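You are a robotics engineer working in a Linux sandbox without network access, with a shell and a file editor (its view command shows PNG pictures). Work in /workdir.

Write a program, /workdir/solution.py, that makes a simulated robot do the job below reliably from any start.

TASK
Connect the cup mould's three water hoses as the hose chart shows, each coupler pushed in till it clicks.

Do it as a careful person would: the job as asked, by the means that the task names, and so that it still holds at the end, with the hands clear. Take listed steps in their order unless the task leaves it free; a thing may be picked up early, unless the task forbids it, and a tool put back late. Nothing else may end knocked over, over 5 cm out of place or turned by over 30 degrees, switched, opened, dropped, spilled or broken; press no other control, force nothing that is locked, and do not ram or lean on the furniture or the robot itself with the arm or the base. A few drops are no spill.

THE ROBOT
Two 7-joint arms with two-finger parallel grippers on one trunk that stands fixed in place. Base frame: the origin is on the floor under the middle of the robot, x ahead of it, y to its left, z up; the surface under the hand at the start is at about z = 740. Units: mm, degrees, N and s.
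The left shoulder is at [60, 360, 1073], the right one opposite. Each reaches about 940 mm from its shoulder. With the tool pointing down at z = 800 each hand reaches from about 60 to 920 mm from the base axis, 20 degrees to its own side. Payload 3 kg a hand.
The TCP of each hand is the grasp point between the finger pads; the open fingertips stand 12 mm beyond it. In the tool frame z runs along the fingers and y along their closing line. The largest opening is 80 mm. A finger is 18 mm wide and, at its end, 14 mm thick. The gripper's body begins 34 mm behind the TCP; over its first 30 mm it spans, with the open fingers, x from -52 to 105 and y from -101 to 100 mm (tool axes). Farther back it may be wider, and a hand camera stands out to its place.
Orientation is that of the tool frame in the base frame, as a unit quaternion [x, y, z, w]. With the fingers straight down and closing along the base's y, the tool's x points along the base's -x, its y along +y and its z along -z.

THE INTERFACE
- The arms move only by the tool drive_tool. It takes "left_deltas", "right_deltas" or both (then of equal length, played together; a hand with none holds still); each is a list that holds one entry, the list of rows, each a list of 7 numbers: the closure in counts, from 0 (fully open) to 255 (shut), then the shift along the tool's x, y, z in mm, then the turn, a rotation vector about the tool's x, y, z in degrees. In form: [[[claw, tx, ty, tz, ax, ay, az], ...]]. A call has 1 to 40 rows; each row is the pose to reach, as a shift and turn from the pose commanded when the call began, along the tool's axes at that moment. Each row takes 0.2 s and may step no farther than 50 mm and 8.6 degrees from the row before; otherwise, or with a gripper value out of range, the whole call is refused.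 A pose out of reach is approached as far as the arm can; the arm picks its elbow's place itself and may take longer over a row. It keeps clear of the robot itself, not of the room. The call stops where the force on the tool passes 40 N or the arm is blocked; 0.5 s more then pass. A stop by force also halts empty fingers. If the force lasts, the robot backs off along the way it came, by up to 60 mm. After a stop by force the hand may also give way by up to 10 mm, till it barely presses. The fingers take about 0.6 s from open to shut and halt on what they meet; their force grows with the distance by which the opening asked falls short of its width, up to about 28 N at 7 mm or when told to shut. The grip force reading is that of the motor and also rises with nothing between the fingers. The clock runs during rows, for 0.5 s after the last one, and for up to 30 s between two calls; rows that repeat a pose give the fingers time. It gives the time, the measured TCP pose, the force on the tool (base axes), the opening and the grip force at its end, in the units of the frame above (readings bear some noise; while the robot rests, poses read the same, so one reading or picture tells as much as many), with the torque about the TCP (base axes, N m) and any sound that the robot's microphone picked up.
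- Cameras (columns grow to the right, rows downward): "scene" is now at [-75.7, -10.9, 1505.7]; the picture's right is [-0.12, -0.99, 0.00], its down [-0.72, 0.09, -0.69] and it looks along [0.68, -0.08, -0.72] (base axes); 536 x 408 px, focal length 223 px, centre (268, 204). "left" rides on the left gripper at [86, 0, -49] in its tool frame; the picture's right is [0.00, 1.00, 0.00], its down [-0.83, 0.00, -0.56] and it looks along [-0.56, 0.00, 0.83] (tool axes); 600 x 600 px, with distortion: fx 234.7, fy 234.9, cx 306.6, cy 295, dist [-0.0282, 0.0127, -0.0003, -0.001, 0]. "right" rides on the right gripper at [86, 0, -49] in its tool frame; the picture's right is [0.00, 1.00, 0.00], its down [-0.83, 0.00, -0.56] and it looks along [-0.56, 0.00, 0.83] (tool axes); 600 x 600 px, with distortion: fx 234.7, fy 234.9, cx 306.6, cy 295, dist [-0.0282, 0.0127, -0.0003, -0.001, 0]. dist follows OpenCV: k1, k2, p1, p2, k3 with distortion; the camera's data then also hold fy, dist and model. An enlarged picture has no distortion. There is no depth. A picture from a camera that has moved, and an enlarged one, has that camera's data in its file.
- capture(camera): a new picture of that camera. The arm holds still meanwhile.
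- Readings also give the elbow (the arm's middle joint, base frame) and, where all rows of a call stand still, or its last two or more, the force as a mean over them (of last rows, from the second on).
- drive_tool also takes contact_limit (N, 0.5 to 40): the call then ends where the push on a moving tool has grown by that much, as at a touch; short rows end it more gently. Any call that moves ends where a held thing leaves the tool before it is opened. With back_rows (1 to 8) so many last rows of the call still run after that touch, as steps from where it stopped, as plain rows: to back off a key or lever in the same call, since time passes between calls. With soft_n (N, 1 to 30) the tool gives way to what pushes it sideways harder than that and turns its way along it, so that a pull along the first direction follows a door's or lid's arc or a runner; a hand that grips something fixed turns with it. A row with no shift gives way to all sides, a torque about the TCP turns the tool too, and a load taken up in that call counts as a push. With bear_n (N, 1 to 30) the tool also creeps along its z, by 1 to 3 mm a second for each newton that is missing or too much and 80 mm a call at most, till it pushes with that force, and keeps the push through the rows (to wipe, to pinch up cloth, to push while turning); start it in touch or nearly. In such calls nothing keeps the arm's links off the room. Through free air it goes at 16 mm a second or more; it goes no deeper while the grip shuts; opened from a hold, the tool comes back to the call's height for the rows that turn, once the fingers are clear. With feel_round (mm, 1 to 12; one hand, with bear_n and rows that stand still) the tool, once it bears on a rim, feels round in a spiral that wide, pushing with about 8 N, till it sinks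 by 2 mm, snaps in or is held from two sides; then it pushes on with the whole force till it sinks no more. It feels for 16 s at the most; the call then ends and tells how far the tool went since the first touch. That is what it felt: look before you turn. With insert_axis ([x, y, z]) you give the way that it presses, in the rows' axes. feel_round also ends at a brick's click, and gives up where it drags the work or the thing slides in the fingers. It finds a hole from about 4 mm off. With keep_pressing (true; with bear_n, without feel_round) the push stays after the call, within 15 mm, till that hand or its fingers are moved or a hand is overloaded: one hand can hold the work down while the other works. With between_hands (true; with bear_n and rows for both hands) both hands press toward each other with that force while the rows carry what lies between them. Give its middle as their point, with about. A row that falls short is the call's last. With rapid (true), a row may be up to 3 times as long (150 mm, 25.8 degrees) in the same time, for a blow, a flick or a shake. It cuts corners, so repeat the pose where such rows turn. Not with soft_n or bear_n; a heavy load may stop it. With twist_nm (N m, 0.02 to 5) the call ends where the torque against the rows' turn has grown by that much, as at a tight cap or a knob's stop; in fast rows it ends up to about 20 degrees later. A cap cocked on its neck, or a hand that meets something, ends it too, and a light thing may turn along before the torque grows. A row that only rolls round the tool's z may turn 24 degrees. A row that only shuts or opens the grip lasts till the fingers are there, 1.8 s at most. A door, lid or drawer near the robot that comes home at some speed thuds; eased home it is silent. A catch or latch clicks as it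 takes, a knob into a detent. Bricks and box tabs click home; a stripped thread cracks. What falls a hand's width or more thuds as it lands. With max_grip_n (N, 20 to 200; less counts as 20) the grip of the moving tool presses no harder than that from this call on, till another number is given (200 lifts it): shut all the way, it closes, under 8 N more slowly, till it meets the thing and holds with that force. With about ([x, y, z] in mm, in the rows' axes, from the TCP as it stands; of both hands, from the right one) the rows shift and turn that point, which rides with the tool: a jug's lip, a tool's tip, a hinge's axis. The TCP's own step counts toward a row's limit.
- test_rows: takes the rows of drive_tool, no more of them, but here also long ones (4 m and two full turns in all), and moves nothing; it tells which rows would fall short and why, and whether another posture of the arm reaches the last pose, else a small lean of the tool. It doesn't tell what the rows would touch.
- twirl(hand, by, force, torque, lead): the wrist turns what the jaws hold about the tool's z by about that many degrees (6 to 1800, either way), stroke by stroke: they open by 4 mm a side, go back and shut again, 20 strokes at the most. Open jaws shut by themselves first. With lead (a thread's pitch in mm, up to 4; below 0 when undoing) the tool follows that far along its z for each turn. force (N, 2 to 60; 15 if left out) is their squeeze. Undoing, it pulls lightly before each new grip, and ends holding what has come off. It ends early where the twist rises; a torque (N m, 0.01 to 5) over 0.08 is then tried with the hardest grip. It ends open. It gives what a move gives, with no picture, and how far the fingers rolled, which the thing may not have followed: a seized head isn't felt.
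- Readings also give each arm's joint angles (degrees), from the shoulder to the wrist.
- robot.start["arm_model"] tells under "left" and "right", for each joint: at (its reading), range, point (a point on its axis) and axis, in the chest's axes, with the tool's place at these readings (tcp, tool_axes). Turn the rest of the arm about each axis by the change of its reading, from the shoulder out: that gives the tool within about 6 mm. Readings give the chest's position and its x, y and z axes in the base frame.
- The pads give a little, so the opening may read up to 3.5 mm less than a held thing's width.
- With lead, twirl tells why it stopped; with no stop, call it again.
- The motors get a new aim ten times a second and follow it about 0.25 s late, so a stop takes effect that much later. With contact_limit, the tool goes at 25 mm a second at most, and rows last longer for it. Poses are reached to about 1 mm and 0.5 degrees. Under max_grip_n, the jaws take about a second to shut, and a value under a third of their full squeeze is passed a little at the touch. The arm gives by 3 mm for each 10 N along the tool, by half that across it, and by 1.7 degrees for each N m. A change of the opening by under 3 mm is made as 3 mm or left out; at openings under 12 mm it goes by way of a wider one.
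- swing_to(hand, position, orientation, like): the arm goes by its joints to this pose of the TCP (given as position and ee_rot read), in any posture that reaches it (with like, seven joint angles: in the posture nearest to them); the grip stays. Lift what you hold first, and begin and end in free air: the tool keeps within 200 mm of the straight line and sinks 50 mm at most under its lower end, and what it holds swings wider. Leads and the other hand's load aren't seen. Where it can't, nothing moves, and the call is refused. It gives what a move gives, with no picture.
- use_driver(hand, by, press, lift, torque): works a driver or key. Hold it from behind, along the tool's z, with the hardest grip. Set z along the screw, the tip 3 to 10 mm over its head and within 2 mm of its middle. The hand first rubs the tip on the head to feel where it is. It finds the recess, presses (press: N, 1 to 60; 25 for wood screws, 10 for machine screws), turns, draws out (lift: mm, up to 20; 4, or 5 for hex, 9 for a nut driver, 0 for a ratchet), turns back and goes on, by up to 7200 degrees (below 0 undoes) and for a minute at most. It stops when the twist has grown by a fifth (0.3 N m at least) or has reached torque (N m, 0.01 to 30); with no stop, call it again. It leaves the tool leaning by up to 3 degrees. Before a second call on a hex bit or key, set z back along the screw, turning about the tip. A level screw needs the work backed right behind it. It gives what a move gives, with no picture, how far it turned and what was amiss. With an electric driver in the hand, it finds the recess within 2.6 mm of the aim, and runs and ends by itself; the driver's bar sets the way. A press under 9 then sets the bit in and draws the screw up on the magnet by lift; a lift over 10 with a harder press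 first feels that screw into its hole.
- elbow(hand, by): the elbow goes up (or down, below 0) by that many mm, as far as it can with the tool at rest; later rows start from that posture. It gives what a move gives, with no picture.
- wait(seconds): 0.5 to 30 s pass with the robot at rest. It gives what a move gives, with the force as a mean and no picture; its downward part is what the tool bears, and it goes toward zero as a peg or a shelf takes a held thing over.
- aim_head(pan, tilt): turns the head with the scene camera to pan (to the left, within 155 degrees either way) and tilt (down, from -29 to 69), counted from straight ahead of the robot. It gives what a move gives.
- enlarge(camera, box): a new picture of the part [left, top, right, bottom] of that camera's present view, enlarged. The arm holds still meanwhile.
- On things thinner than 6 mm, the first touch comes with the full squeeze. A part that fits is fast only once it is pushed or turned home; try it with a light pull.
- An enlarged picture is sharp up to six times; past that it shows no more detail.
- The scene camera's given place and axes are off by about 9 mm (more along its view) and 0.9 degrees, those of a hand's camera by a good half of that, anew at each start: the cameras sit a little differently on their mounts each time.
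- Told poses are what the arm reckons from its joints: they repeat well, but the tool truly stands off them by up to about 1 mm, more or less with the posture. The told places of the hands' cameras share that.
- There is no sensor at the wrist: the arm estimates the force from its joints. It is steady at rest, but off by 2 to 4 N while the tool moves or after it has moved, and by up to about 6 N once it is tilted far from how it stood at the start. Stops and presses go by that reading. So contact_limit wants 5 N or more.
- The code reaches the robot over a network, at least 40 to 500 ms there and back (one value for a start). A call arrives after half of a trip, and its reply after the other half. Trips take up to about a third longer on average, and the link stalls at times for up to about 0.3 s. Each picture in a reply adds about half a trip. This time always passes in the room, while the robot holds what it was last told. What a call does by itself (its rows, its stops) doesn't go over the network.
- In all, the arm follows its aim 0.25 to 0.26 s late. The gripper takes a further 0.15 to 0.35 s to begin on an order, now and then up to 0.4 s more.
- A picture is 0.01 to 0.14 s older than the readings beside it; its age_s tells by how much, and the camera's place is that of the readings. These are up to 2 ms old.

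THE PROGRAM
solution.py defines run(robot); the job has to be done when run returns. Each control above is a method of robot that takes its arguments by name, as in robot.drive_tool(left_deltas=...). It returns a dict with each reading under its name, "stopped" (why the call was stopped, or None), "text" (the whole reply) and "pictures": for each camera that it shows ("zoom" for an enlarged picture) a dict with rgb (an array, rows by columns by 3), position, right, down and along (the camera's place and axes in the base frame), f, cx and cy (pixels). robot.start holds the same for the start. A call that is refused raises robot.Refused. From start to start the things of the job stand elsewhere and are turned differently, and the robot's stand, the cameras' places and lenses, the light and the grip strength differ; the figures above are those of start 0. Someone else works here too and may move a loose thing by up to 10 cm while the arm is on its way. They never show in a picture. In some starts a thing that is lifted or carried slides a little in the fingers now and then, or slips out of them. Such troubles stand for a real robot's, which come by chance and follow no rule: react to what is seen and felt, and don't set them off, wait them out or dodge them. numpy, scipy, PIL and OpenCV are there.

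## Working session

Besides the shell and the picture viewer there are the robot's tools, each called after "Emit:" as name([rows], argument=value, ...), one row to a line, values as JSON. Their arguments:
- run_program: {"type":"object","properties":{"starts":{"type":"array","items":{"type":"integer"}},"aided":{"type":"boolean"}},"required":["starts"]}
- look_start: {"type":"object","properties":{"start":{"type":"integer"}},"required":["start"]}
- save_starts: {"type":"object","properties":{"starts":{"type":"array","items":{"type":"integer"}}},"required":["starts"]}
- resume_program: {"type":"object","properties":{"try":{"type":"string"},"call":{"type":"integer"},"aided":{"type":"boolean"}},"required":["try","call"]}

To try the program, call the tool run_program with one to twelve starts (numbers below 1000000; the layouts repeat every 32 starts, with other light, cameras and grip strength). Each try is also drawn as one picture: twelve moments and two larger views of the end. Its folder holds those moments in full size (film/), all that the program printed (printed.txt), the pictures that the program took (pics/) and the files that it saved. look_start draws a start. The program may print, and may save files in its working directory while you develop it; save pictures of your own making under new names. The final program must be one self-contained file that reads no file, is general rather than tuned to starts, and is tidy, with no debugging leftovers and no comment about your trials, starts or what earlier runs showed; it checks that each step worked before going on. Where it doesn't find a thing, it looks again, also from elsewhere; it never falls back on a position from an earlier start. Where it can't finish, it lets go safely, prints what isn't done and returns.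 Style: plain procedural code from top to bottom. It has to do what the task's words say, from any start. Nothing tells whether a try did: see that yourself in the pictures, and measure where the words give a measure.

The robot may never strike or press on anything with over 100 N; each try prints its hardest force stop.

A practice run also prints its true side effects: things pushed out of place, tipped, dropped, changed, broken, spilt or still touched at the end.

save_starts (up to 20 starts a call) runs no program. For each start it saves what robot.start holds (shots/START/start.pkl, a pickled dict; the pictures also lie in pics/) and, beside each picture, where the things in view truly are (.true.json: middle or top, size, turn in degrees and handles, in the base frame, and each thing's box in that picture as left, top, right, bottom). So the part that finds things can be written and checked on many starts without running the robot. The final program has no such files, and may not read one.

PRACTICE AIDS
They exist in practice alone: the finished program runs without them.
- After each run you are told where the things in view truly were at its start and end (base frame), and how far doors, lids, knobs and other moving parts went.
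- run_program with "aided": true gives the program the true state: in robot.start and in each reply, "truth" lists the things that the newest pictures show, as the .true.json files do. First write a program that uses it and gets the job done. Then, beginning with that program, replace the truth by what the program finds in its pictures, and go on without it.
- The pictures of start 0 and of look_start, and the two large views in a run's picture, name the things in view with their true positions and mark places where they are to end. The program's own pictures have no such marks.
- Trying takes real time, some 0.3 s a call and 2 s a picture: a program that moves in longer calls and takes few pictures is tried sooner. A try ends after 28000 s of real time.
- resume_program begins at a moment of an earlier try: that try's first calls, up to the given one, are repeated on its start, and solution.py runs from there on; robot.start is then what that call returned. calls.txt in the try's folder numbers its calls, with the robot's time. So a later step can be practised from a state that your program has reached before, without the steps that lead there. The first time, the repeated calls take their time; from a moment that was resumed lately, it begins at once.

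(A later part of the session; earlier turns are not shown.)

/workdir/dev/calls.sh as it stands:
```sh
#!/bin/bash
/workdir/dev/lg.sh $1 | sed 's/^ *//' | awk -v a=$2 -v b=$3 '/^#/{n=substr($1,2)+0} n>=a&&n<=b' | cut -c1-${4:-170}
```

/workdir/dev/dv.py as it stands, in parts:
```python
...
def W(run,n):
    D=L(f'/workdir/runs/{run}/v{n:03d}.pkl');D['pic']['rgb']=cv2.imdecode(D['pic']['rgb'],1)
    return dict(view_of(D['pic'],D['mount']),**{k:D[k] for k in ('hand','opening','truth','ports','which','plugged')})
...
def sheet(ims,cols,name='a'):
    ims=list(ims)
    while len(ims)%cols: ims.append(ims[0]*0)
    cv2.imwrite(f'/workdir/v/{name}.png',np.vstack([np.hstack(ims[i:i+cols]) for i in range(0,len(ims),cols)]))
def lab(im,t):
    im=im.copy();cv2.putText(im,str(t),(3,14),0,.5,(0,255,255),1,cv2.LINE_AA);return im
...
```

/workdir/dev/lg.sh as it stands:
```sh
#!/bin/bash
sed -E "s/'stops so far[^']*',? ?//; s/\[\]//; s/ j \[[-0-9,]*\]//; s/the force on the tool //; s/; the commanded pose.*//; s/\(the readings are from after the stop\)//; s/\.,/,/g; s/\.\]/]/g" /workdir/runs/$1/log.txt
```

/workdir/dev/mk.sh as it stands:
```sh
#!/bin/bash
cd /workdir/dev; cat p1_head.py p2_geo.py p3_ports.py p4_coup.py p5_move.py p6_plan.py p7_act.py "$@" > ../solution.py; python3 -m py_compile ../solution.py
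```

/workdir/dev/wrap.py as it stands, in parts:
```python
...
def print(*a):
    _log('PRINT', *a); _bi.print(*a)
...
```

```bash
cd /workdir/dev; ./calls.sh 016_start20 96 152 230 | grep -v swing | cut -c1-250
```

```text
#96 t=138.5 r n=5 c=0 [536.9,-151.8,890,-29.7,-0] F [-0.2,-0.4,0.1] op 80.0  
#98 t=139.7 r n=2 c=0 [570.9,-91.1,887.1,-29.7,0.1] F [-0.8,-0.6,-0.3] op 80.0  
= centre_on_hose (view97 view99) black [519,-101.8,746,-29.5,0] [466.8,-126,1107] -> [520.3,-98,754,-59.5,0] 
#100 t=141.9 r n=5 c=185 [520.7,-97.7,866,-59.5,-0.1] F [0.5,-0.3,1.1] op 22.5  
#101 t=143.5 r n=5 c=185 [519.7,-98.7,780.3,-59.4,0.2] F [-0.7,-0.5,0.7] op 22.5  
#102 t=145.6 r n=8 c=185 [520.7,-97.7,763.1,-59.5,-0.2] F [-2.1,-2.1,4.1] op 22.6 {'contact_limit': 8} ["stopped in row 8 (right hand): changed by as much as was asked
#103 t=147.1 r n=2 c=172 [520.8,-97.8,761.8,-59.5,-0.2] F [-1.1,0.1,1.5] op 25.7 {'max_grip_n': 40} 
#104 t=148.8 r n=5 c=172 [520.4,-97.8,842,-59.5,-0.2] F [-0.4,-0.4,1] op 25.6  
< drag -> False 
< take_step -> False 
> take_step  
> survey  
#105 t=150.2 r n=3 c=0 [520.4,-98.2,930.2,-59.5,-0.2] F [0.1,-0.9,0.5] op 80.0  
< survey -> None 
= plan_drag  black[645,-161,-28]/69_u>4 plug () -> (right [583.7,-132.7,753.5,-25.8,0] [552.3,-190.4,753.5,-25.8,0]) 
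> drag   black[645,-161,-28]/69_u>4 right [583.7,-132.7,753.5,-25.8,0] [552.3,-190.4,753.5,-25.8,0]
#108 t=155.9 r n=5 c=0 [603.1,-182.3,888.4,-26,-0.3] F [0.4,-0.2,0.3] op 80.0  
#110 t=157.2 r n=2 c=0 [635,-117.8,888.2,-25.7,0.1] F [-0.4,0.5,0.1] op 80.0  
= centre_on_hose (view109 view111) black [583.7,-132.7,746,-25.8,0] [466.7,-125.4,1106.7] -> [583.9,-130.8,748,-30.8,0] 
#112 t=159.4 r n=2 c=185 [583.3,-131.2,863.5,-31.1,0.2] F [0,-1,1.2] op 21.4  
#113 t=161.1 r n=5 c=185 [583.7,-131.1,778,-30.6,-0.3] F [-0.5,-0.9,1.3] op 21.6  
#114 t=162.9 r n=8 c=185 [584.6,-130.4,766.5,-30.6,0.3] F [1.8,0.1,3.7] op 21.7 {'contact_limit': 8} ["stopped in row 6 (right hand): changed by as much as was asked
#115 t=164.1 r n=2 c=172 [583.9,-130.8,766.3,-30.6,0.3] F [0.6,-0.7,1.7] op 25.7 {'max_grip_n': 40} 
#116 t=165.7 r n=5 c=172 [583.9,-131.6,845,-30.6,0.1] F [-0.7,-1,-0.1] op 25.7  
< drag -> False 
< take_step -> False 
> take_step  
> survey  
#117 t=167.4 r n=3 c=0 [584.5,-131.3,929.8,-30.6,-0.3] F [-1.3,0.8,0.1] op 79.6  
< survey -> None 
= plan_drag  black[645,-161,-28]/63_u>4 plug () -> (right [534.6,-111.5,753.5,-31.8,0] [503.2,-169.2,753.5,-31.8,0]) 
> drag   black[645,-161,-28]/63_u>4 right [534.6,-111.5,753.5,-31.8,0] [503.2,-169.2,753.5,-31.8,0]
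#120 t=171.8 r n=6 c=0 [549.9,-163.5,888.4,-32,-0.1] F [-1.9,-1.2,1.3] op 79.6  
#122 t=173.2 r n=2 c=0 [586.2,-102.5,887.6,-31.7,0.3] F [-0.4,-0.5,1.2] op 79.6  
= centre_on_hose (view121 view123) black [534.6,-111.5,746,-31.8,0] [466.7,-124.8,1107.6] -> [535.8,-110.5,742,-26.8,0] 
#124 t=175.4 r n=2 c=185 [535.8,-110.8,864.1,-26.7,-0.2] F [0.6,-0.7,0.5] op 22.2  
#125 t=176.9 r n=5 c=185 [536.1,-110.5,777.5,-26.7,0.2] F [-0.4,-0.9,0.9] op 22.2  
#126 t=179.0 r n=8 c=185 [536.6,-110.1,759.1,-26.7,-0.3] F [0.1,-0.3,2.4] op 22.2 {'contact_limit': 8} ["stopped in row 8 (right hand): changed by as much as was asked
#127 t=180.5 r n=2 c=172 [536,-109.8,758.8,-26.7,-0.2] F [0.8,-0.2,2.9] op 26.1 {'max_grip_n': 40} 
#128 t=182.1 r n=5 c=172 [535.4,-110.8,838.3,-26.7,-0.1] F [-0.8,-0.3,-1] op 26.3  
< drag -> False 
< take_step -> False 
> take_step  
> survey  
#129 t=183.8 r n=3 c=0 [534.9,-110.2,930.4,-26.7,-0.1] F [0.2,-0.1,0.3] op 79.6  
< survey -> None 
= plan_drag  black[645,-161,-28]/63_u>4 plug () -> (right [499.9,-30.5,753.5,61.2,0] [468.6,-88.2,753.5,61.2,0]) 
> drag   black[645,-161,-28]/63_u>4 right [499.9,-30.5,753.5,61.2,0] [468.6,-88.2,753.5,61.2,0]
#132 t=188.9 r n=9 c=0 [549.1,-12,888.2,61.2,-0.2] F [0.4,-0.9,-0.5] op 79.6  
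#134 t=190.1 r n=2 c=0 [489.1,21,888.3,60.9,-0] F [-0.2,-0.9,0] op 79.6  
= centre_on_hose (view133 view135) black [499.9,-30.5,746,61.2,0] [466.3,-125,1107.2] -> [499.9,-30.5,746,61.2,0] 
#136 t=192.3 r n=2 c=185 [500,-30.2,863,61.6,0.3] F [-1,-0.7,-0.3] op 22.0  
#137 t=193.8 r n=5 c=185 [499.9,-30.8,778.2,61.1,-0.3] F [-0.6,-0.7,0.6] op 22.0  
#138 t=196.1 r n=8 c=185 [500.2,-31,758.5,61.1,0.1] F [-1,-1.7,3] op 22.0 {'contact_limit': 8} ["stopped in row 8 (right hand): changed by as much as was asked
#139 t=197.6 r n=2 c=172 [499.4,-30.8,758,61.1,0.2] F [0.1,-1.3,1.6] op 26.1 {'max_grip_n': 40} 
#140 t=199.3 r n=5 c=172 [499.1,-30.9,838,61.1,0.1] F [0,0,0.5] op 26.0  
< drag -> False 
< take_step -> False 
> take_step  
> survey  
#141 t=200.5 r n=3 c=0 [499.6,-30.4,929.2,61.4,0] F [-1.3,-1.3,1.2] op 80.0  
< survey -> None 
= plan_drag  black[645,-161,-28]/63_u>4 plug () -> (right [494.2,-47.4,753.5,79.2,0] [462.8,-105.1,753.5,79.2,0]) 
> drag   black[645,-161,-28]/63_u>4 right [494.2,-47.4,753.5,79.2,0] [462.8,-105.1,753.5,79.2,0]
#144 t=206.3 r n=12 c=0 [536.8,-14.9,887.3,79.2,-0.4] F [-2.5,-0.7,0] op 80.0  
#146 t=207.4 r n=2 c=0 [466.3,-1.6,888.5,79,0] F [-0.2,-0.8,0.7] op 80.0  
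= centre_on_hose (view145 view147) black [494.2,-47.4,746,79.2,0] [466.4,-125.9,1107.7] -> [493.2,-47.3,746,84.2,0] 
#148 t=209.6 r n=2 c=185 [493.7,-47.2,863.2,84.3,0.1] F [0,0.3,0.2] op 22.1  
#149 t=211.3 r n=5 c=185 [493.7,-46.7,777.1,84.3,0] F [-0.4,0.5,0.4] op 22.1  
#150 t=213.6 r n=8 c=185 [493.7,-47.2,758.4,84.2,0] F [-0.8,-0.7,2.3] op 22.1 {'contact_limit': 8} ["stopped in row 8 (right hand): changed by as much as was asked
#151 t=215.1 r n=2 c=172 [492.7,-47.1,758.2,84.2,0.2] F [-0.8,-1.4,1.7] op 26.1 {'max_grip_n': 40} 
#152 t=216.7 r n=5 c=172 [492.3,-47.6,837.4,84.2,-0.1] F [-0.2,-1,-0.6] op 26.1  
< drag -> False 
< take_step -> False 
> take_step  
> survey  
```

```bash
cd /workdir/dev; ./mk.sh main.py wrap.py; echo built
```

```text
built
```

Emit:
run_program(starts=[4,26,27,28,29,30,31], aided=true)

```text
start 4: the program ran to its end; ended at 332 s after 183 calls; force stops 0; side effects: none; picture: runs/017_start4/film.png
truly, at the start (base frame, mm): blue hose middle [565.0, 352.0, 745.0]; blue coupler middle [683.0, 394.0, 749.0], turned -6.0 degrees; blue coupler middle [671.0, 284.0, 749.0], turned -8.0 degrees; black hose middle [511.0, 161.0, 745.0]; black coupler middle [637.0, 159.0, 749.0], turned -27.0 degrees; black coupler middle [587.0, 61.0, 749.0], turned -26.0 degrees; red hose middle [472.0, -152.0, 745.0]; red coupler middle [561.0, -27.0, 749.0], turned 26.0 degrees; red coupler middle [622.0, -186.0, 749.0], turned 7.0 degrees; steel dowel middle [590.0, -505.0, 768.0], turned -90.0 degrees; finger pad middle [508.0, -516.0, 755.0], turned -90.0 degrees; steel dowel middle [646.0, -505.0, 768.0], turned -90.0 degrees; dowel block middle [618.0, -505.0, 751.0], turned -90.0 degrees
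truly, at the end (base frame, mm): blue hose middle [606.0, 164.0, 773.0]; blue coupler middle [714.0, 248.0, 790.0], turned -88.0 degrees; blue coupler middle [714.0, 80.0, 790.0], turned -82.0 degrees; black hose middle [603.0, -40.0, 774.0]; black coupler middle [714.0, 20.0, 790.0], turned -84.0 degrees; black coupler middle [714.0, -100.0, 790.0], turned -75.0 degrees; red hose middle [617.0, 136.0, 781.0]; red coupler middle [714.0, 311.0, 790.0], turned -87.0 degrees; red coupler middle [714.0, -39.0, 790.0], turned 87.0 degrees; steel dowel middle [646.0, -505.0, 768.0], turned -90.0 degrees; steel dowel middle [590.0, -505.0, 768.0], turned -90.0 degrees; dowel block middle [618.0, -505.0, 751.0], turned -90.0 degrees; finger pad middle [508.0, -516.0, 755.0], turned -90.0 degrees; gripper finger middle [508.0, -629.0, 780.0], turned 90.0 degrees; gripper finger middle [508.0, -811.0, 780.0], turned -90.0 degrees; leaflet middle [922.0, -720.0, 873.0], turned -90.0 degrees
All three hoses are connected.

start 26: the program ran to its end; ended at 328 s after 183 calls; force stops 0; side effects: none; picture: runs/017_start26/film.png
truly, at the start (base frame, mm): blue hose middle [558.0, 303.0, 745.0]; blue coupler middle [682.0, 318.0, 749.0], turned -18.0 degrees; blue coupler middle [647.0, 214.0, 749.0], turned -21.0 degrees; black hose middle [584.0, 132.0, 745.0]; black coupler middle [708.0, 154.0, 749.0], turned -16.0 degrees; black coupler middle [678.0, 49.0, 749.0], turned -15.0 degrees; red hose middle [556.0, -64.0, 745.0]; red coupler middle [702.0, -14.0, 749.0], turned -10.0 degrees; red coupler middle [659.0, -178.0, 749.0], turned -29.0 degrees
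truly, at the end (base frame, mm): blue hose middle [656.0, 164.0, 773.0]; blue coupler middle [764.0, 248.0, 790.0], turned -88.0 degrees; blue coupler middle [764.0, 80.0, 790.0], turned -85.0 degrees; black hose middle [653.0, -40.0, 774.0]; black coupler middle [764.0, 20.0, 790.0], turned -85.0 degrees; black coupler middle [764.0, -100.0, 790.0], turned -85.0 degrees; red hose middle [667.0, 136.0, 781.0]; red coupler middle [764.0, 312.0, 790.0], turned -87.0 degrees; red coupler middle [764.0, -39.0, 790.0], turned -86.0 degrees; steel dowel middle [640.0, -505.0, 768.0], turned -90.0 degrees; steel dowel middle [696.0, -505.0, 768.0], turned -90.0 degrees; dowel block middle [668.0, -505.0, 751.0], turned -90.0 degrees; finger pad middle [558.0, -516.0, 755.0], turned -90.0 degrees; gripper finger middle [558.0, -628.0, 780.0], turned 90.0 degrees; gripper finger middle [558.0, -811.0, 780.0], turned -90.0 degrees; riser block middle [598.0, 870.0, 762.0], turned -90.0 degrees
All three hoses are connected.

start 27: the program ran to its end; ended at 435 s after 231 calls; force stops 0; side effects: none; picture: runs/017_start27/film.png
truly, at the start (base frame, mm): blue hose middle [459.0, -9.0, 747.0]; blue coupler middle [565.0, 61.0, 749.0], turned -36.0 degrees; blue coupler middle [578.0, -77.0, 750.0], turned -149.0 degrees; black hose middle [565.0, -77.0, 745.0]; black coupler middle [670.0, -10.0, 749.0], turned 2.0 degrees; black coupler middle [684.0, -119.0, 749.0], turned 9.0 degrees; red hose middle [521.0, -264.0, 745.0]; red coupler middle [638.0, -164.0, 749.0], turned 11.0 degrees; red coupler middle [658.0, -333.0, 749.0], turned -5.0 degrees; hose chart middle [940.0, -95.0, 873.0], turned -89.0 degrees; steel dowel middle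 [590.0, -655.0, 768.0], turned -90.0 degrees; finger pad middle [508.0, -666.0, 755.0], turned -90.0 degrees
truly, at the end (base frame, mm): blue hose middle [606.0, 14.0, 773.0]; blue coupler middle [714.0, 98.0, 790.0], turned -58.0 degrees; blue coupler middle [715.0, -70.0, 790.0], turned 89.0 degrees; black hose middle [603.0, -190.0, 774.0]; black coupler middle [715.0, -130.0, 790.0], turned -89.0 degrees; black coupler middle [715.0, -250.0, 790.0], turned -85.0 degrees; red hose middle [617.0, -14.0, 781.0]; red coupler middle [714.0, 162.0, 790.0], turned -87.0 degrees; red coupler middle [715.0, -189.0, 790.0], turned -76.0 degrees; steel dowel middle [646.0, -655.0, 768.0], turned -90.0 degrees; steel dowel middle [590.0, -655.0, 768.0], turned -90.0 degrees; dowel block middle [618.0, -655.0, 751.0], turned -90.0 degrees; finger pad middle [508.0, -666.0, 755.0], turned -90.0 degrees; riser block middle [548.0, 720.0, 762.0], turned -90.0 degrees; locating ring middle [703.0, 767.0, 745.0], turned -90.0 degrees; riser block middle [548.0, 795.0, 762.0], turned -90.0 degrees
All three hoses are connected.

start 28: the program ran to its end; ended at 557 s after 323 calls; force stops 0; side effects: none; picture: runs/017_start28/film.png
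truly, at the start (base frame, mm): blue hose middle [488.0, 68.0, 748.0]; blue coupler middle [601.0, 117.0, 749.0], turned -31.0 degrees; blue coupler middle [602.0, 17.0, 750.0], turned -160.0 degrees; black hose middle [548.0, 0.0, 745.0]; black coupler middle [672.0, 18.0, 749.0], turned -18.0 degrees; black coupler middle [638.0, -87.0, 749.0], turned -17.0 degrees; red hose middle [482.0, -232.0, 745.0]; red coupler middle [632.0, -199.0, 749.0], turned -16.0 degrees; red coupler middle [571.0, -357.0, 749.0], turned -35.0 degrees
truly, at the end (base frame, mm): blue hose middle [612.0, -65.0, 780.0]; blue coupler middle [714.0, 47.0, 790.0], turned -85.0 degrees; blue coupler middle [713.0, -121.0, 790.0], turned -61.0 degrees; black hose middle [610.0, -211.0, 776.0]; black coupler middle [714.0, -179.0, 790.0], turned -92.0 degrees; black coupler middle [715.0, -299.0, 790.0], turned -87.0 degrees; red hose middle [617.0, -65.0, 784.0]; red coupler middle [714.0, 111.0, 790.0], turned -82.0 degrees; red coupler middle [715.0, -239.0, 790.0], turned -90.0 degrees; riser block middle [548.0, 670.0, 762.0], turned -90.0 degrees; steel dowel middle [646.0, -705.0, 768.0], turned -90.0 degrees; steel dowel middle [590.0, -705.0, 768.0], turned -90.0 degrees; dowel block middle [618.0, -705.0, 751.0], turned -90.0 degrees; locating ring middle [703.0, 717.0, 745.0], turned -90.0 degrees; finger pad middle [508.0, -716.0, 755.0], turned -90.0 degrees; riser block middle [548.0, 745.0, 762.0], turned -90.0 degrees
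All three hoses are connected.

start 29: the program ran to its end; ended at 367 s after 201 calls; force stops 0; side effects: none; picture: runs/017_start29/film.png
truly, at the start (base frame, mm): blue hose middle [549.0, 269.0, 745.0]; blue coupler middle [674.0, 283.0, 749.0], turned -19.0 degrees; blue coupler middle [637.0, 179.0, 749.0], turned -21.0 degrees; black hose middle [487.0, 62.0, 745.0]; black coupler middle [599.0, 120.0, 749.0], turned 1.0 degrees; black coupler middle [601.0, 10.0, 749.0], turned 2.0 degrees; red hose middle [605.0, -305.0, 745.0]; red coupler middle [662.0, -162.0, 749.0], turned 40.0 degrees; red coupler middle [759.0, -302.0, 749.0], turned 21.0 degrees
truly, at the end (base frame, mm): blue hose middle [606.0, 114.0, 773.0]; blue coupler middle [714.0, 198.0, 790.0], turned -86.0 degrees; blue coupler middle [714.0, 30.0, 790.0], turned -85.0 degrees; black hose middle [603.0, -90.0, 774.0]; black coupler middle [714.0, -30.0, 790.0], turned -88.0 degrees; black coupler middle [714.0, -150.0, 790.0], turned -86.0 degrees; red hose middle [617.0, 86.0, 781.0]; red coupler middle [714.0, 262.0, 790.0], turned -87.0 degrees; red coupler middle [714.0, -89.0, 790.0], turned 87.0 degrees; steel dowel middle [646.0, -555.0, 768.0], turned -90.0 degrees; steel dowel middle [590.0, -555.0, 768.0], turned -90.0 degrees; dowel block middle [618.0, -555.0, 751.0], turned -90.0 degrees; finger pad middle [508.0, -566.0, 755.0], turned -90.0 degrees; gripper finger middle [508.0, -678.0, 780.0], turned 90.0 degrees; riser block middle [548.0, 820.0, 762.0], turned -90.0 degrees; gripper finger middle [508.0, -861.0, 780.0], turned -90.0 degrees
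All three hoses are connected.

start 30: the program ran to its end; ended at 443 s after 201 calls; force stops 0; side effects: none; picture: runs/017_start30/film.png
truly, at the start (base frame, mm): blue hose middle [566.0, 125.0, 745.0]; blue coupler middle [677.0, 183.0, 749.0], turned 2.0 degrees; blue coupler middle [680.0, 73.0, 749.0], turned 0.0 degrees; black hose middle [554.0, -149.0, 745.0]; black coupler middle [628.0, -47.0, 749.0], turned 27.0 degrees; black coupler middle [680.0, -145.0, 749.0], turned 30.0 degrees; red hose middle [505.0, -287.0, 747.0]; red coupler middle [633.0, -205.0, 750.0], turned 159.0 degrees; red coupler middle [633.0, -368.0, 749.0], turned 1.0 degrees; finger pad middle [558.0, -716.0, 755.0], turned -90.0 degrees
truly, at the end (base frame, mm): blue hose middle [656.0, -36.0, 773.0]; blue coupler middle [764.0, 48.0, 790.0], turned -86.0 degrees; blue coupler middle [764.0, -120.0, 790.0], turned -71.0 degrees; black hose middle [653.0, -240.0, 774.0]; black coupler middle [765.0, -180.0, 790.0], turned -87.0 degrees; black coupler middle [765.0, -300.0, 790.0], turned -85.0 degrees; red hose middle [667.0, -64.0, 781.0]; red coupler middle [764.0, 112.0, 790.0], turned -85.0 degrees; red coupler middle [764.0, -239.0, 790.0], turned 87.0 degrees; riser block middle [598.0, 670.0, 762.0], turned -90.0 degrees; steel dowel middle [640.0, -705.0, 768.0], turned -90.0 degrees; steel dowel middle [696.0, -705.0, 768.0], turned -90.0 degrees; dowel block middle [668.0, -705.0, 751.0], turned -90.0 degrees; finger pad middle [558.0, -716.0, 755.0], turned -90.0 degrees; riser block middle [598.0, 745.0, 762.0], turned -90.0 degrees; locating ring middle [753.0, 717.0, 745.0], turned -90.0 degrees
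All three hoses are connected.

start 31: the program ran to its end; ended at 364 s after 183 calls; force stops 0; side effects: none; picture: runs/017_start31/film.png
truly, at the start (base frame, mm): blue hose middle [430.0, 187.0, 745.0]; blue coupler middle [532.0, 260.0, 749.0], turned 10.0 degrees; blue coupler middle [550.0, 156.0, 749.0], turned 11.0 degrees; black hose middle [560.0, 80.0, 745.0]; black coupler middle [683.0, 108.0, 749.0], turned -13.0 degrees; black coupler middle [657.0, 1.0, 749.0], turned -13.0 degrees; red hose middle [497.0, -165.0, 745.0]; red coupler middle [616.0, -68.0, 749.0], turned 10.0 degrees; red coupler middle [632.0, -237.0, 749.0], turned -8.0 degrees
truly, at the end (base frame, mm): blue hose middle [606.0, 114.0, 773.0]; blue coupler middle [714.0, 198.0, 790.0], turned -88.0 degrees; blue coupler middle [714.0, 30.0, 790.0], turned -85.0 degrees; black hose middle [603.0, -90.0, 774.0]; black coupler middle [714.0, -30.0, 790.0], turned -88.0 degrees; black coupler middle [714.0, -150.0, 790.0], turned -83.0 degrees; red hose middle [617.0, 85.0, 781.0]; red coupler middle [714.0, 261.0, 790.0], turned -85.0 degrees; red coupler middle [714.0, -90.0, 790.0], turned 86.0 degrees; steel dowel middle [646.0, -555.0, 768.0], turned -90.0 degrees; steel dowel middle [590.0, -555.0, 768.0], turned -90.0 degrees; dowel block middle [618.0, -555.0, 751.0], turned -90.0 degrees; finger pad middle [508.0, -566.0, 755.0], turned -90.0 degrees; gripper finger middle [508.0, -679.0, 780.0], turned 90.0 degrees; riser block middle [548.0, 820.0, 762.0], turned -90.0 degrees; gripper finger middle [508.0, -861.0, 780.0], turned -90.0 degrees
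All three hoses are connected.
```

```bash
cd /workdir/dev; python3 sm.py 017; cat t7.py; cat sv.py; ls ../runs/017_start28/film
```

```text
== 4 | 30 clear:R | 45 r:4 ok | 65 l:2 ok | 87 l:1 ok | 107 l:F ok | 127 l:R ok | 148 r:3 ok | CHECK DONE 183
== 26 | 30 clear:R | 45 r:4 ok | 65 l:2 ok | 87 l:1 ok | 107 l:F ok | 127 l:R ok | 148 r:3 ok | CHECK DONE 183
== 27 | 30 l:F ok | 52 clear:R | 69 r:4 ok | 89 clear:1 | 104 plug:2 | 119 r:2 ok | 139 r:1 ok | 159 r:R | 173 l:R ok | 196 r:3 ok | CHECK DONE 231
== 28 | 30 plug:1 | 47 r:1 ok | 69 clear:R | 84 plug:4 | 102 clear:F | 117 plug:4 | 132 plug:4 !drag | 144 plug:4 !drag | 157 r:4 ok | 177 r:2 !pick_up | 182 r:2 !pick_up | 187 plug:2 | 202 r:2 ok | 222 l:F ok | 244 plug:R | 261 l:R again ok | 288 r:3 ok | CHECK DONE 323
== 29 | 30 clear:R | 45 r:4 ok | 65 r:2 ok | 85 l:1 ok | 107 l:F ok | 127 r:R | 143 l:R ok | 166 r:3 ok | CHECK DONE 201
== 30 | 30 clear:R | 45 r:4 ok | 65 r:2 ok | 85 r:1 ok | 105 l:F ok | 127 r:R | 143 l:R ok | 166 r:3 ok | CHECK DONE 201
== 31 | 30 clear:R | 45 r:4 ok | 65 r:2 ok | 85 l:1 ok | 107 l:F ok | 127 l:R ok | 148 r:3 ok | CHECK DONE 183
from dv import *
import dv
K=2;ims=[]
for a in sys.argv[1:]:
  run=a.split(':')[0]
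  for n in eval('['+a.split(':')[1]+']'):
    v=W(run,n); row=v['ports']; job=dict(row=row,middle=np.mean([row['RETURN'],row['4']],0),plugged=set(v['plugged']),drags=[],misses=[],hand='left')
    dv.swing=lambda *a:0; dv.look=lambda *a:v
    t=time.time(); survey(None,job)
    xs,ys=np.arange(60,-380,-K),np.arange(384,-384,-K)
    g=place(job['middle'],lattice(xs,ys,[-44])).reshape(len(xs),-1,3)
    px=project(v,g).astype(np.float32); im=cv2.remap(v['picture']['rgb'][:,:,::-1].copy(),px[...,0],px[...,1],1)
    def P(p): q=relative(job['middle'],p); return (int((384-q[1])/K),int((60-q[0])/K))
    for h in job['hanging']: cv2.circle(im,P(h),1,(0,255,0),-1)
    for e in job['ends']: cv2.putText(im,e['port'][0]+('' if e['seen'] else '?')+''.join(c[2] for c in e['under']),P(shifted(e['pose'],35)),0,.4,(255,255,255))
    txt='nothing'
    for end,aim,areas in options(job):
        hands=(hands_for(job,end['pose'],end['port']) or hands_for(job,end['pose'])) if aim=='plug' and can_lift(job,end) else []
        plan=None if hands else plan_drag(job,end,aim,areas)
        if hands or plan:
            txt=f"{aim} {end['port']} {hands or plan[0]}"
            for a in areas: cv2.polylines(im,[cv2.convexHull(np.array([P(p) for p in a]))],True,(255,0,255))
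            cv2.circle(im,P(end['pose']),12,(0,255,255))
            if plan: cv2.arrowedLine(im,P(plan[1]),P(plan[2]),(0,255,255),1); cv2.line(im,P(plan[2]),P(shifted(plan[2],60)),(255,255,255),1)
            break
    ims.append(lab(im,f'{run[9:]}:{n} {txt} {time.time()-t:.1f}s'))
sheet(ims,4)
# top-down sheet of the survey views: sv.py run[:n,n..] ...
from dv import *
K=float(os.environ.get('K',2)); ims=[]
for a in sys.argv[1:]:
    run=a.split(':')[0]
    if ':' in a: ns=eval('['+a.split(':')[1]+']')
    else: ns=[int(n)+1 for n in re.findall(r'#(\d+) t=\S+ swing .*\n\s*< survey',open(f'/workdir/runs/{run}/log.txt').read())]
    for n in ns:
        v=W(run,n); row=v['ports']; job=dict(row=row,middle=np.mean([row['RETURN'],row['4']],0),plugged=set(v['plugged']))
        xs,ys=np.arange(100,-400,-K),np.arange(384,-384,-K)
        g=place(job['middle'],lattice(xs,ys,[-44])).reshape(len(xs),-1,3)
        px=project(v,g).astype(np.float32); im=cv2.remap(v['picture']['rgb'][:,:,::-1].copy(),px[...,0],px[...,1],1); t=''
        def P(p): q=relative(job['middle'],p); return (int((384-q[1])/K),int((100-q[0])/K))
        if os.environ.get('F'):
            F=find_couplers(v,hidden_bodies(job)); t=' '.join(f'{c[:3]}{s:.1f}' for c,_,s in F)
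            for k,(c,p,s) in enumerate(F):
                for h in trace_hose(v,c,p): cv2.circle(im,P(h),1,(0,255,0) if k%2 else (255,255,0),-1)
                cv2.line(im,P(p),P(shifted(p,40)),(255,255,255))
        ims.append(lab(im,f'{run[9:]}:{n} {t}'))
sheet(ims,int(1540/ims[0].shape[1]))
00_0s.png
01_25s.png
02_56s.png
03_78s.png
04_106s.png
05_132s.png
06_180s.png
07_225s.png
08_281s.png
09_349s.png
10_455s.png
11_557s.png
```

View /workdir/runs/017_start28/film.png

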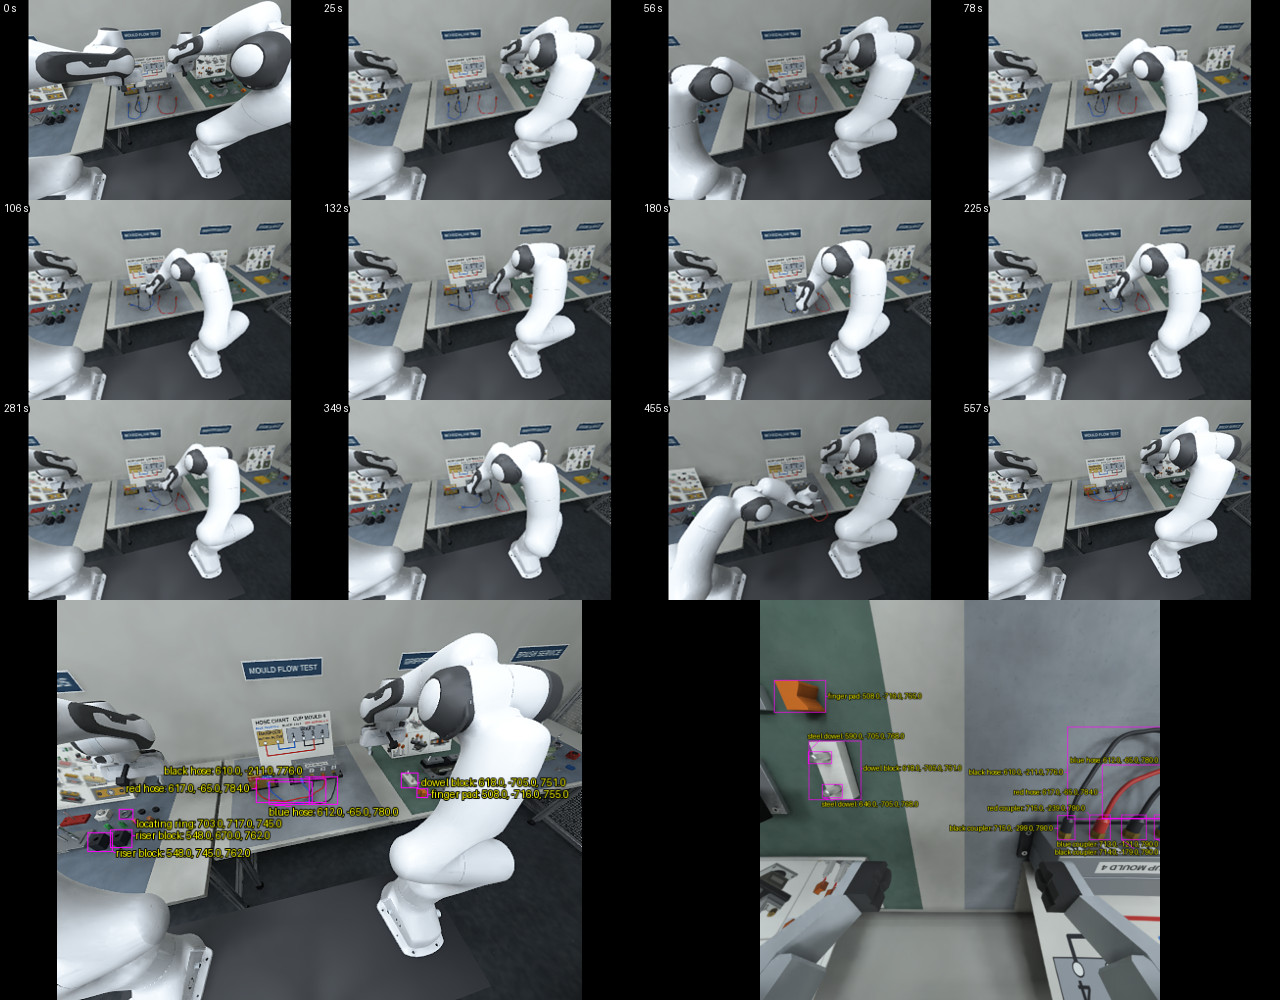

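```bash
cd /workdir/dev; cat > first.py <<'E'
import glob,re,os,sys
out={}
for r in sorted(glob.glob('/workdir/runs/01[2-9]_start*')+glob.glob('/workdir/runs/0[2-9]?_start*')):
    try: m=re.search(r'#(\d+) t=\S+ swing .*\n\s*< survey',open(r+'/log.txt').read())
    except FileNotFoundError: continue
    if m and int(m[1])<45: out[int(r.split('start')[1])%32]=f'{os.path.basename(r)}:{int(m[1])+1}'
print(*[out[k] for k in (map(int,sys.argv[1:]) if sys.argv[1:] else sorted(out))])
E
python3 t7.py $(python3 first.py)
```

```text
(no output)
```

View /workdir/v/a.png

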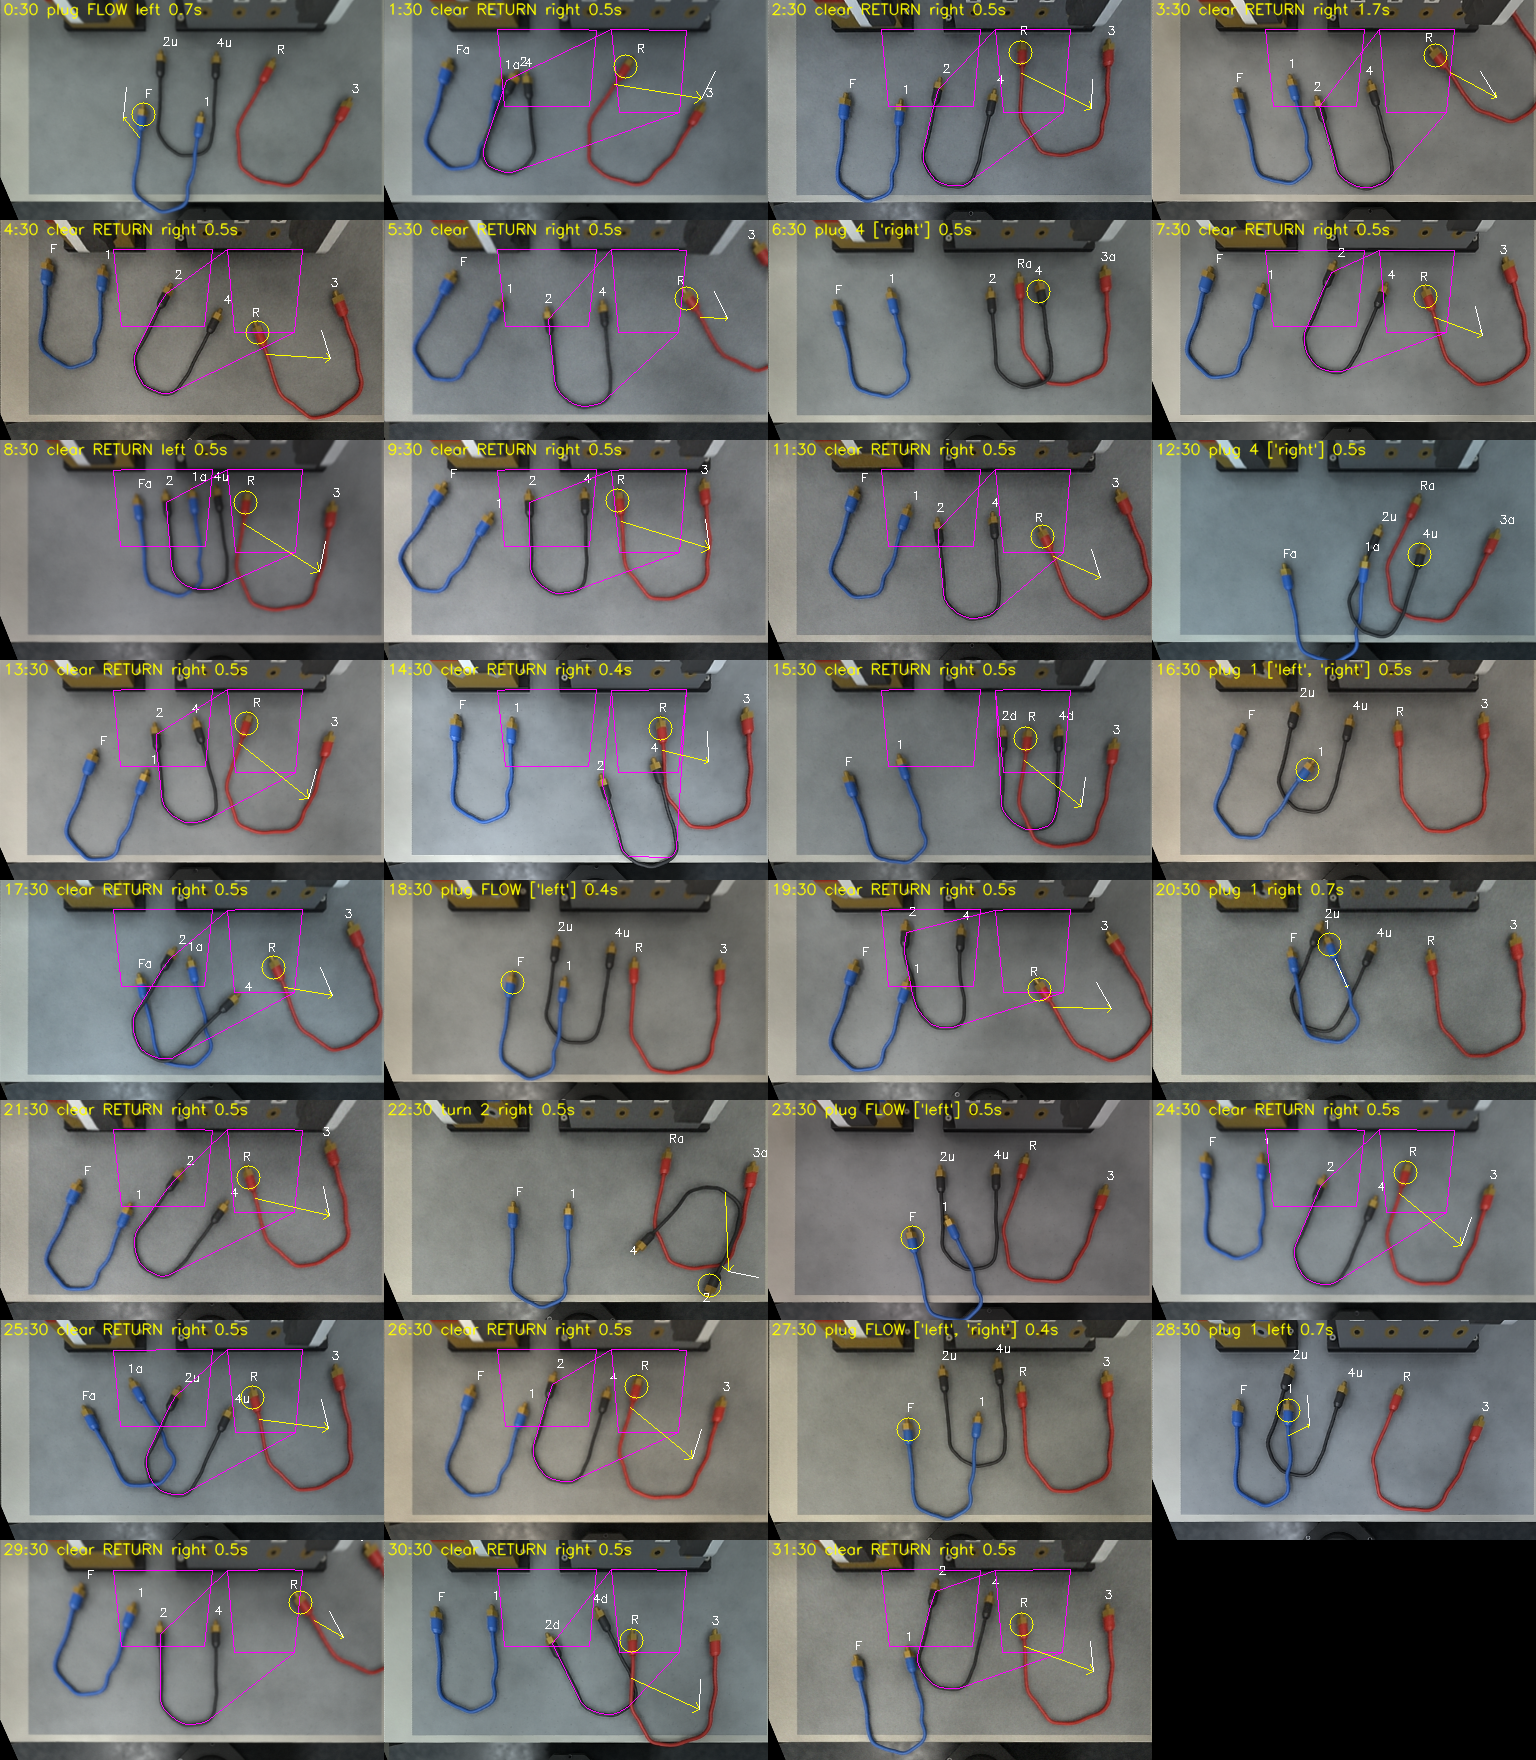

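```bash
cd /workdir/dev; cat dv.py; ls ../runs/017_start28/v0[0-3]*; cat > t14.py <<'E'
from dv import *
ims=[]
for run in ('017_start28',):
    for f in sorted(glob.glob(f'/workdir/runs/{run}/v0*.pkl'))[:6]:
        v=W(run,int(f[-7:-4])); ims.append(lab(cv2.resize(v['picture']['rgb'][:,:,::-1].copy(),(500,500)),f[-7:-4]+str(v['picture']['rgb'].shape)))
sheet(ims,3)
E
python3 t14.py; grep -h -A12 '"hose chart"' ../shots/{0,1,2}/pics/*scene.true.json | tr -d ' \n' | cut -c1-900
```

```text
import pickle,glob,time,sys,os
for f in sorted(glob.glob('/workdir/dev/p[0-9]_*.py')): exec(open(f).read())
np.set_printoptions(precision=1,suppress=True,linewidth=200)
def L(f): return pickle.load(open(f,'rb'))
def W(run,n):
    D=L(f'/workdir/runs/{run}/v{n:03d}.pkl');D['pic']['rgb']=cv2.imdecode(D['pic']['rgb'],1)
    return dict(view_of(D['pic'],D['mount']),**{k:D[k] for k in ('hand','opening','truth','ports','which','plugged')})
def draw(v,pose,size=200,half=40,name=None):
    im=v['picture']['rgb'][:,:,::-1].copy() if name is None else cv2.cvtColor(np.uint8(v[name]*255),cv2.COLOR_GRAY2BGR)
    if pose is None: return cv2.resize(im,(size,size),interpolation=cv2.INTER_AREA)
    A=frame(*pose[3:6])
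    for l,p in COUPLER_PARTS: cv2.polylines(im,[outline(v,pose[:3]+p@A.T)],True,(0,255,0) if l==1 else (255,255,255),1,cv2.LINE_AA,4)
    c=project(v,pose[:3]-A[:,0]*5);s=size/(2*half*v['f']/((pose[:3]-v['at'])@v['axes'][2]))
    return cv2.warpAffine(im,np.array([[s,0,size/2-s*c[0]],[0,s,size/2-s*c[1]]]),(size,size))
def sheet(ims,cols,name='a'):
    ims=list(ims)
    while len(ims)%cols: ims.append(ims[0]*0)
    cv2.imwrite(f'/workdir/v/{name}.png',np.vstack([np.hstack(ims[i:i+cols]) for i in range(0,len(ims),cols)]))
def lab(im,t):
    im=im.copy();cv2.putText(im,str(t),(3,14),0,.5,(0,255,255),1,cv2.LINE_AA);return im
import re
def held(run):
    return [(int(a),b) for a,b in re.findall(r'= fit_held view(\d+) (\w+)',open(f'/workdir/runs/{run}/log.txt').read())]
../runs/017_start28/v007.pkl
../runs/017_start28/v009.pkl
../runs/017_start28/v011.pkl
../runs/017_start28/v013.pkl
../runs/017_start28/v015.pkl
../runs/017_start28/v019.pkl
../runs/017_start28/v021.pkl
../runs/017_start28/v023.pkl
../runs/017_start28/v025.pkl
../runs/017_start28/v027.pkl
../runs/017_start28/v030.pkl
../runs/017_start28/v034.pkl
../runs/017_start28/v036.pkl
```

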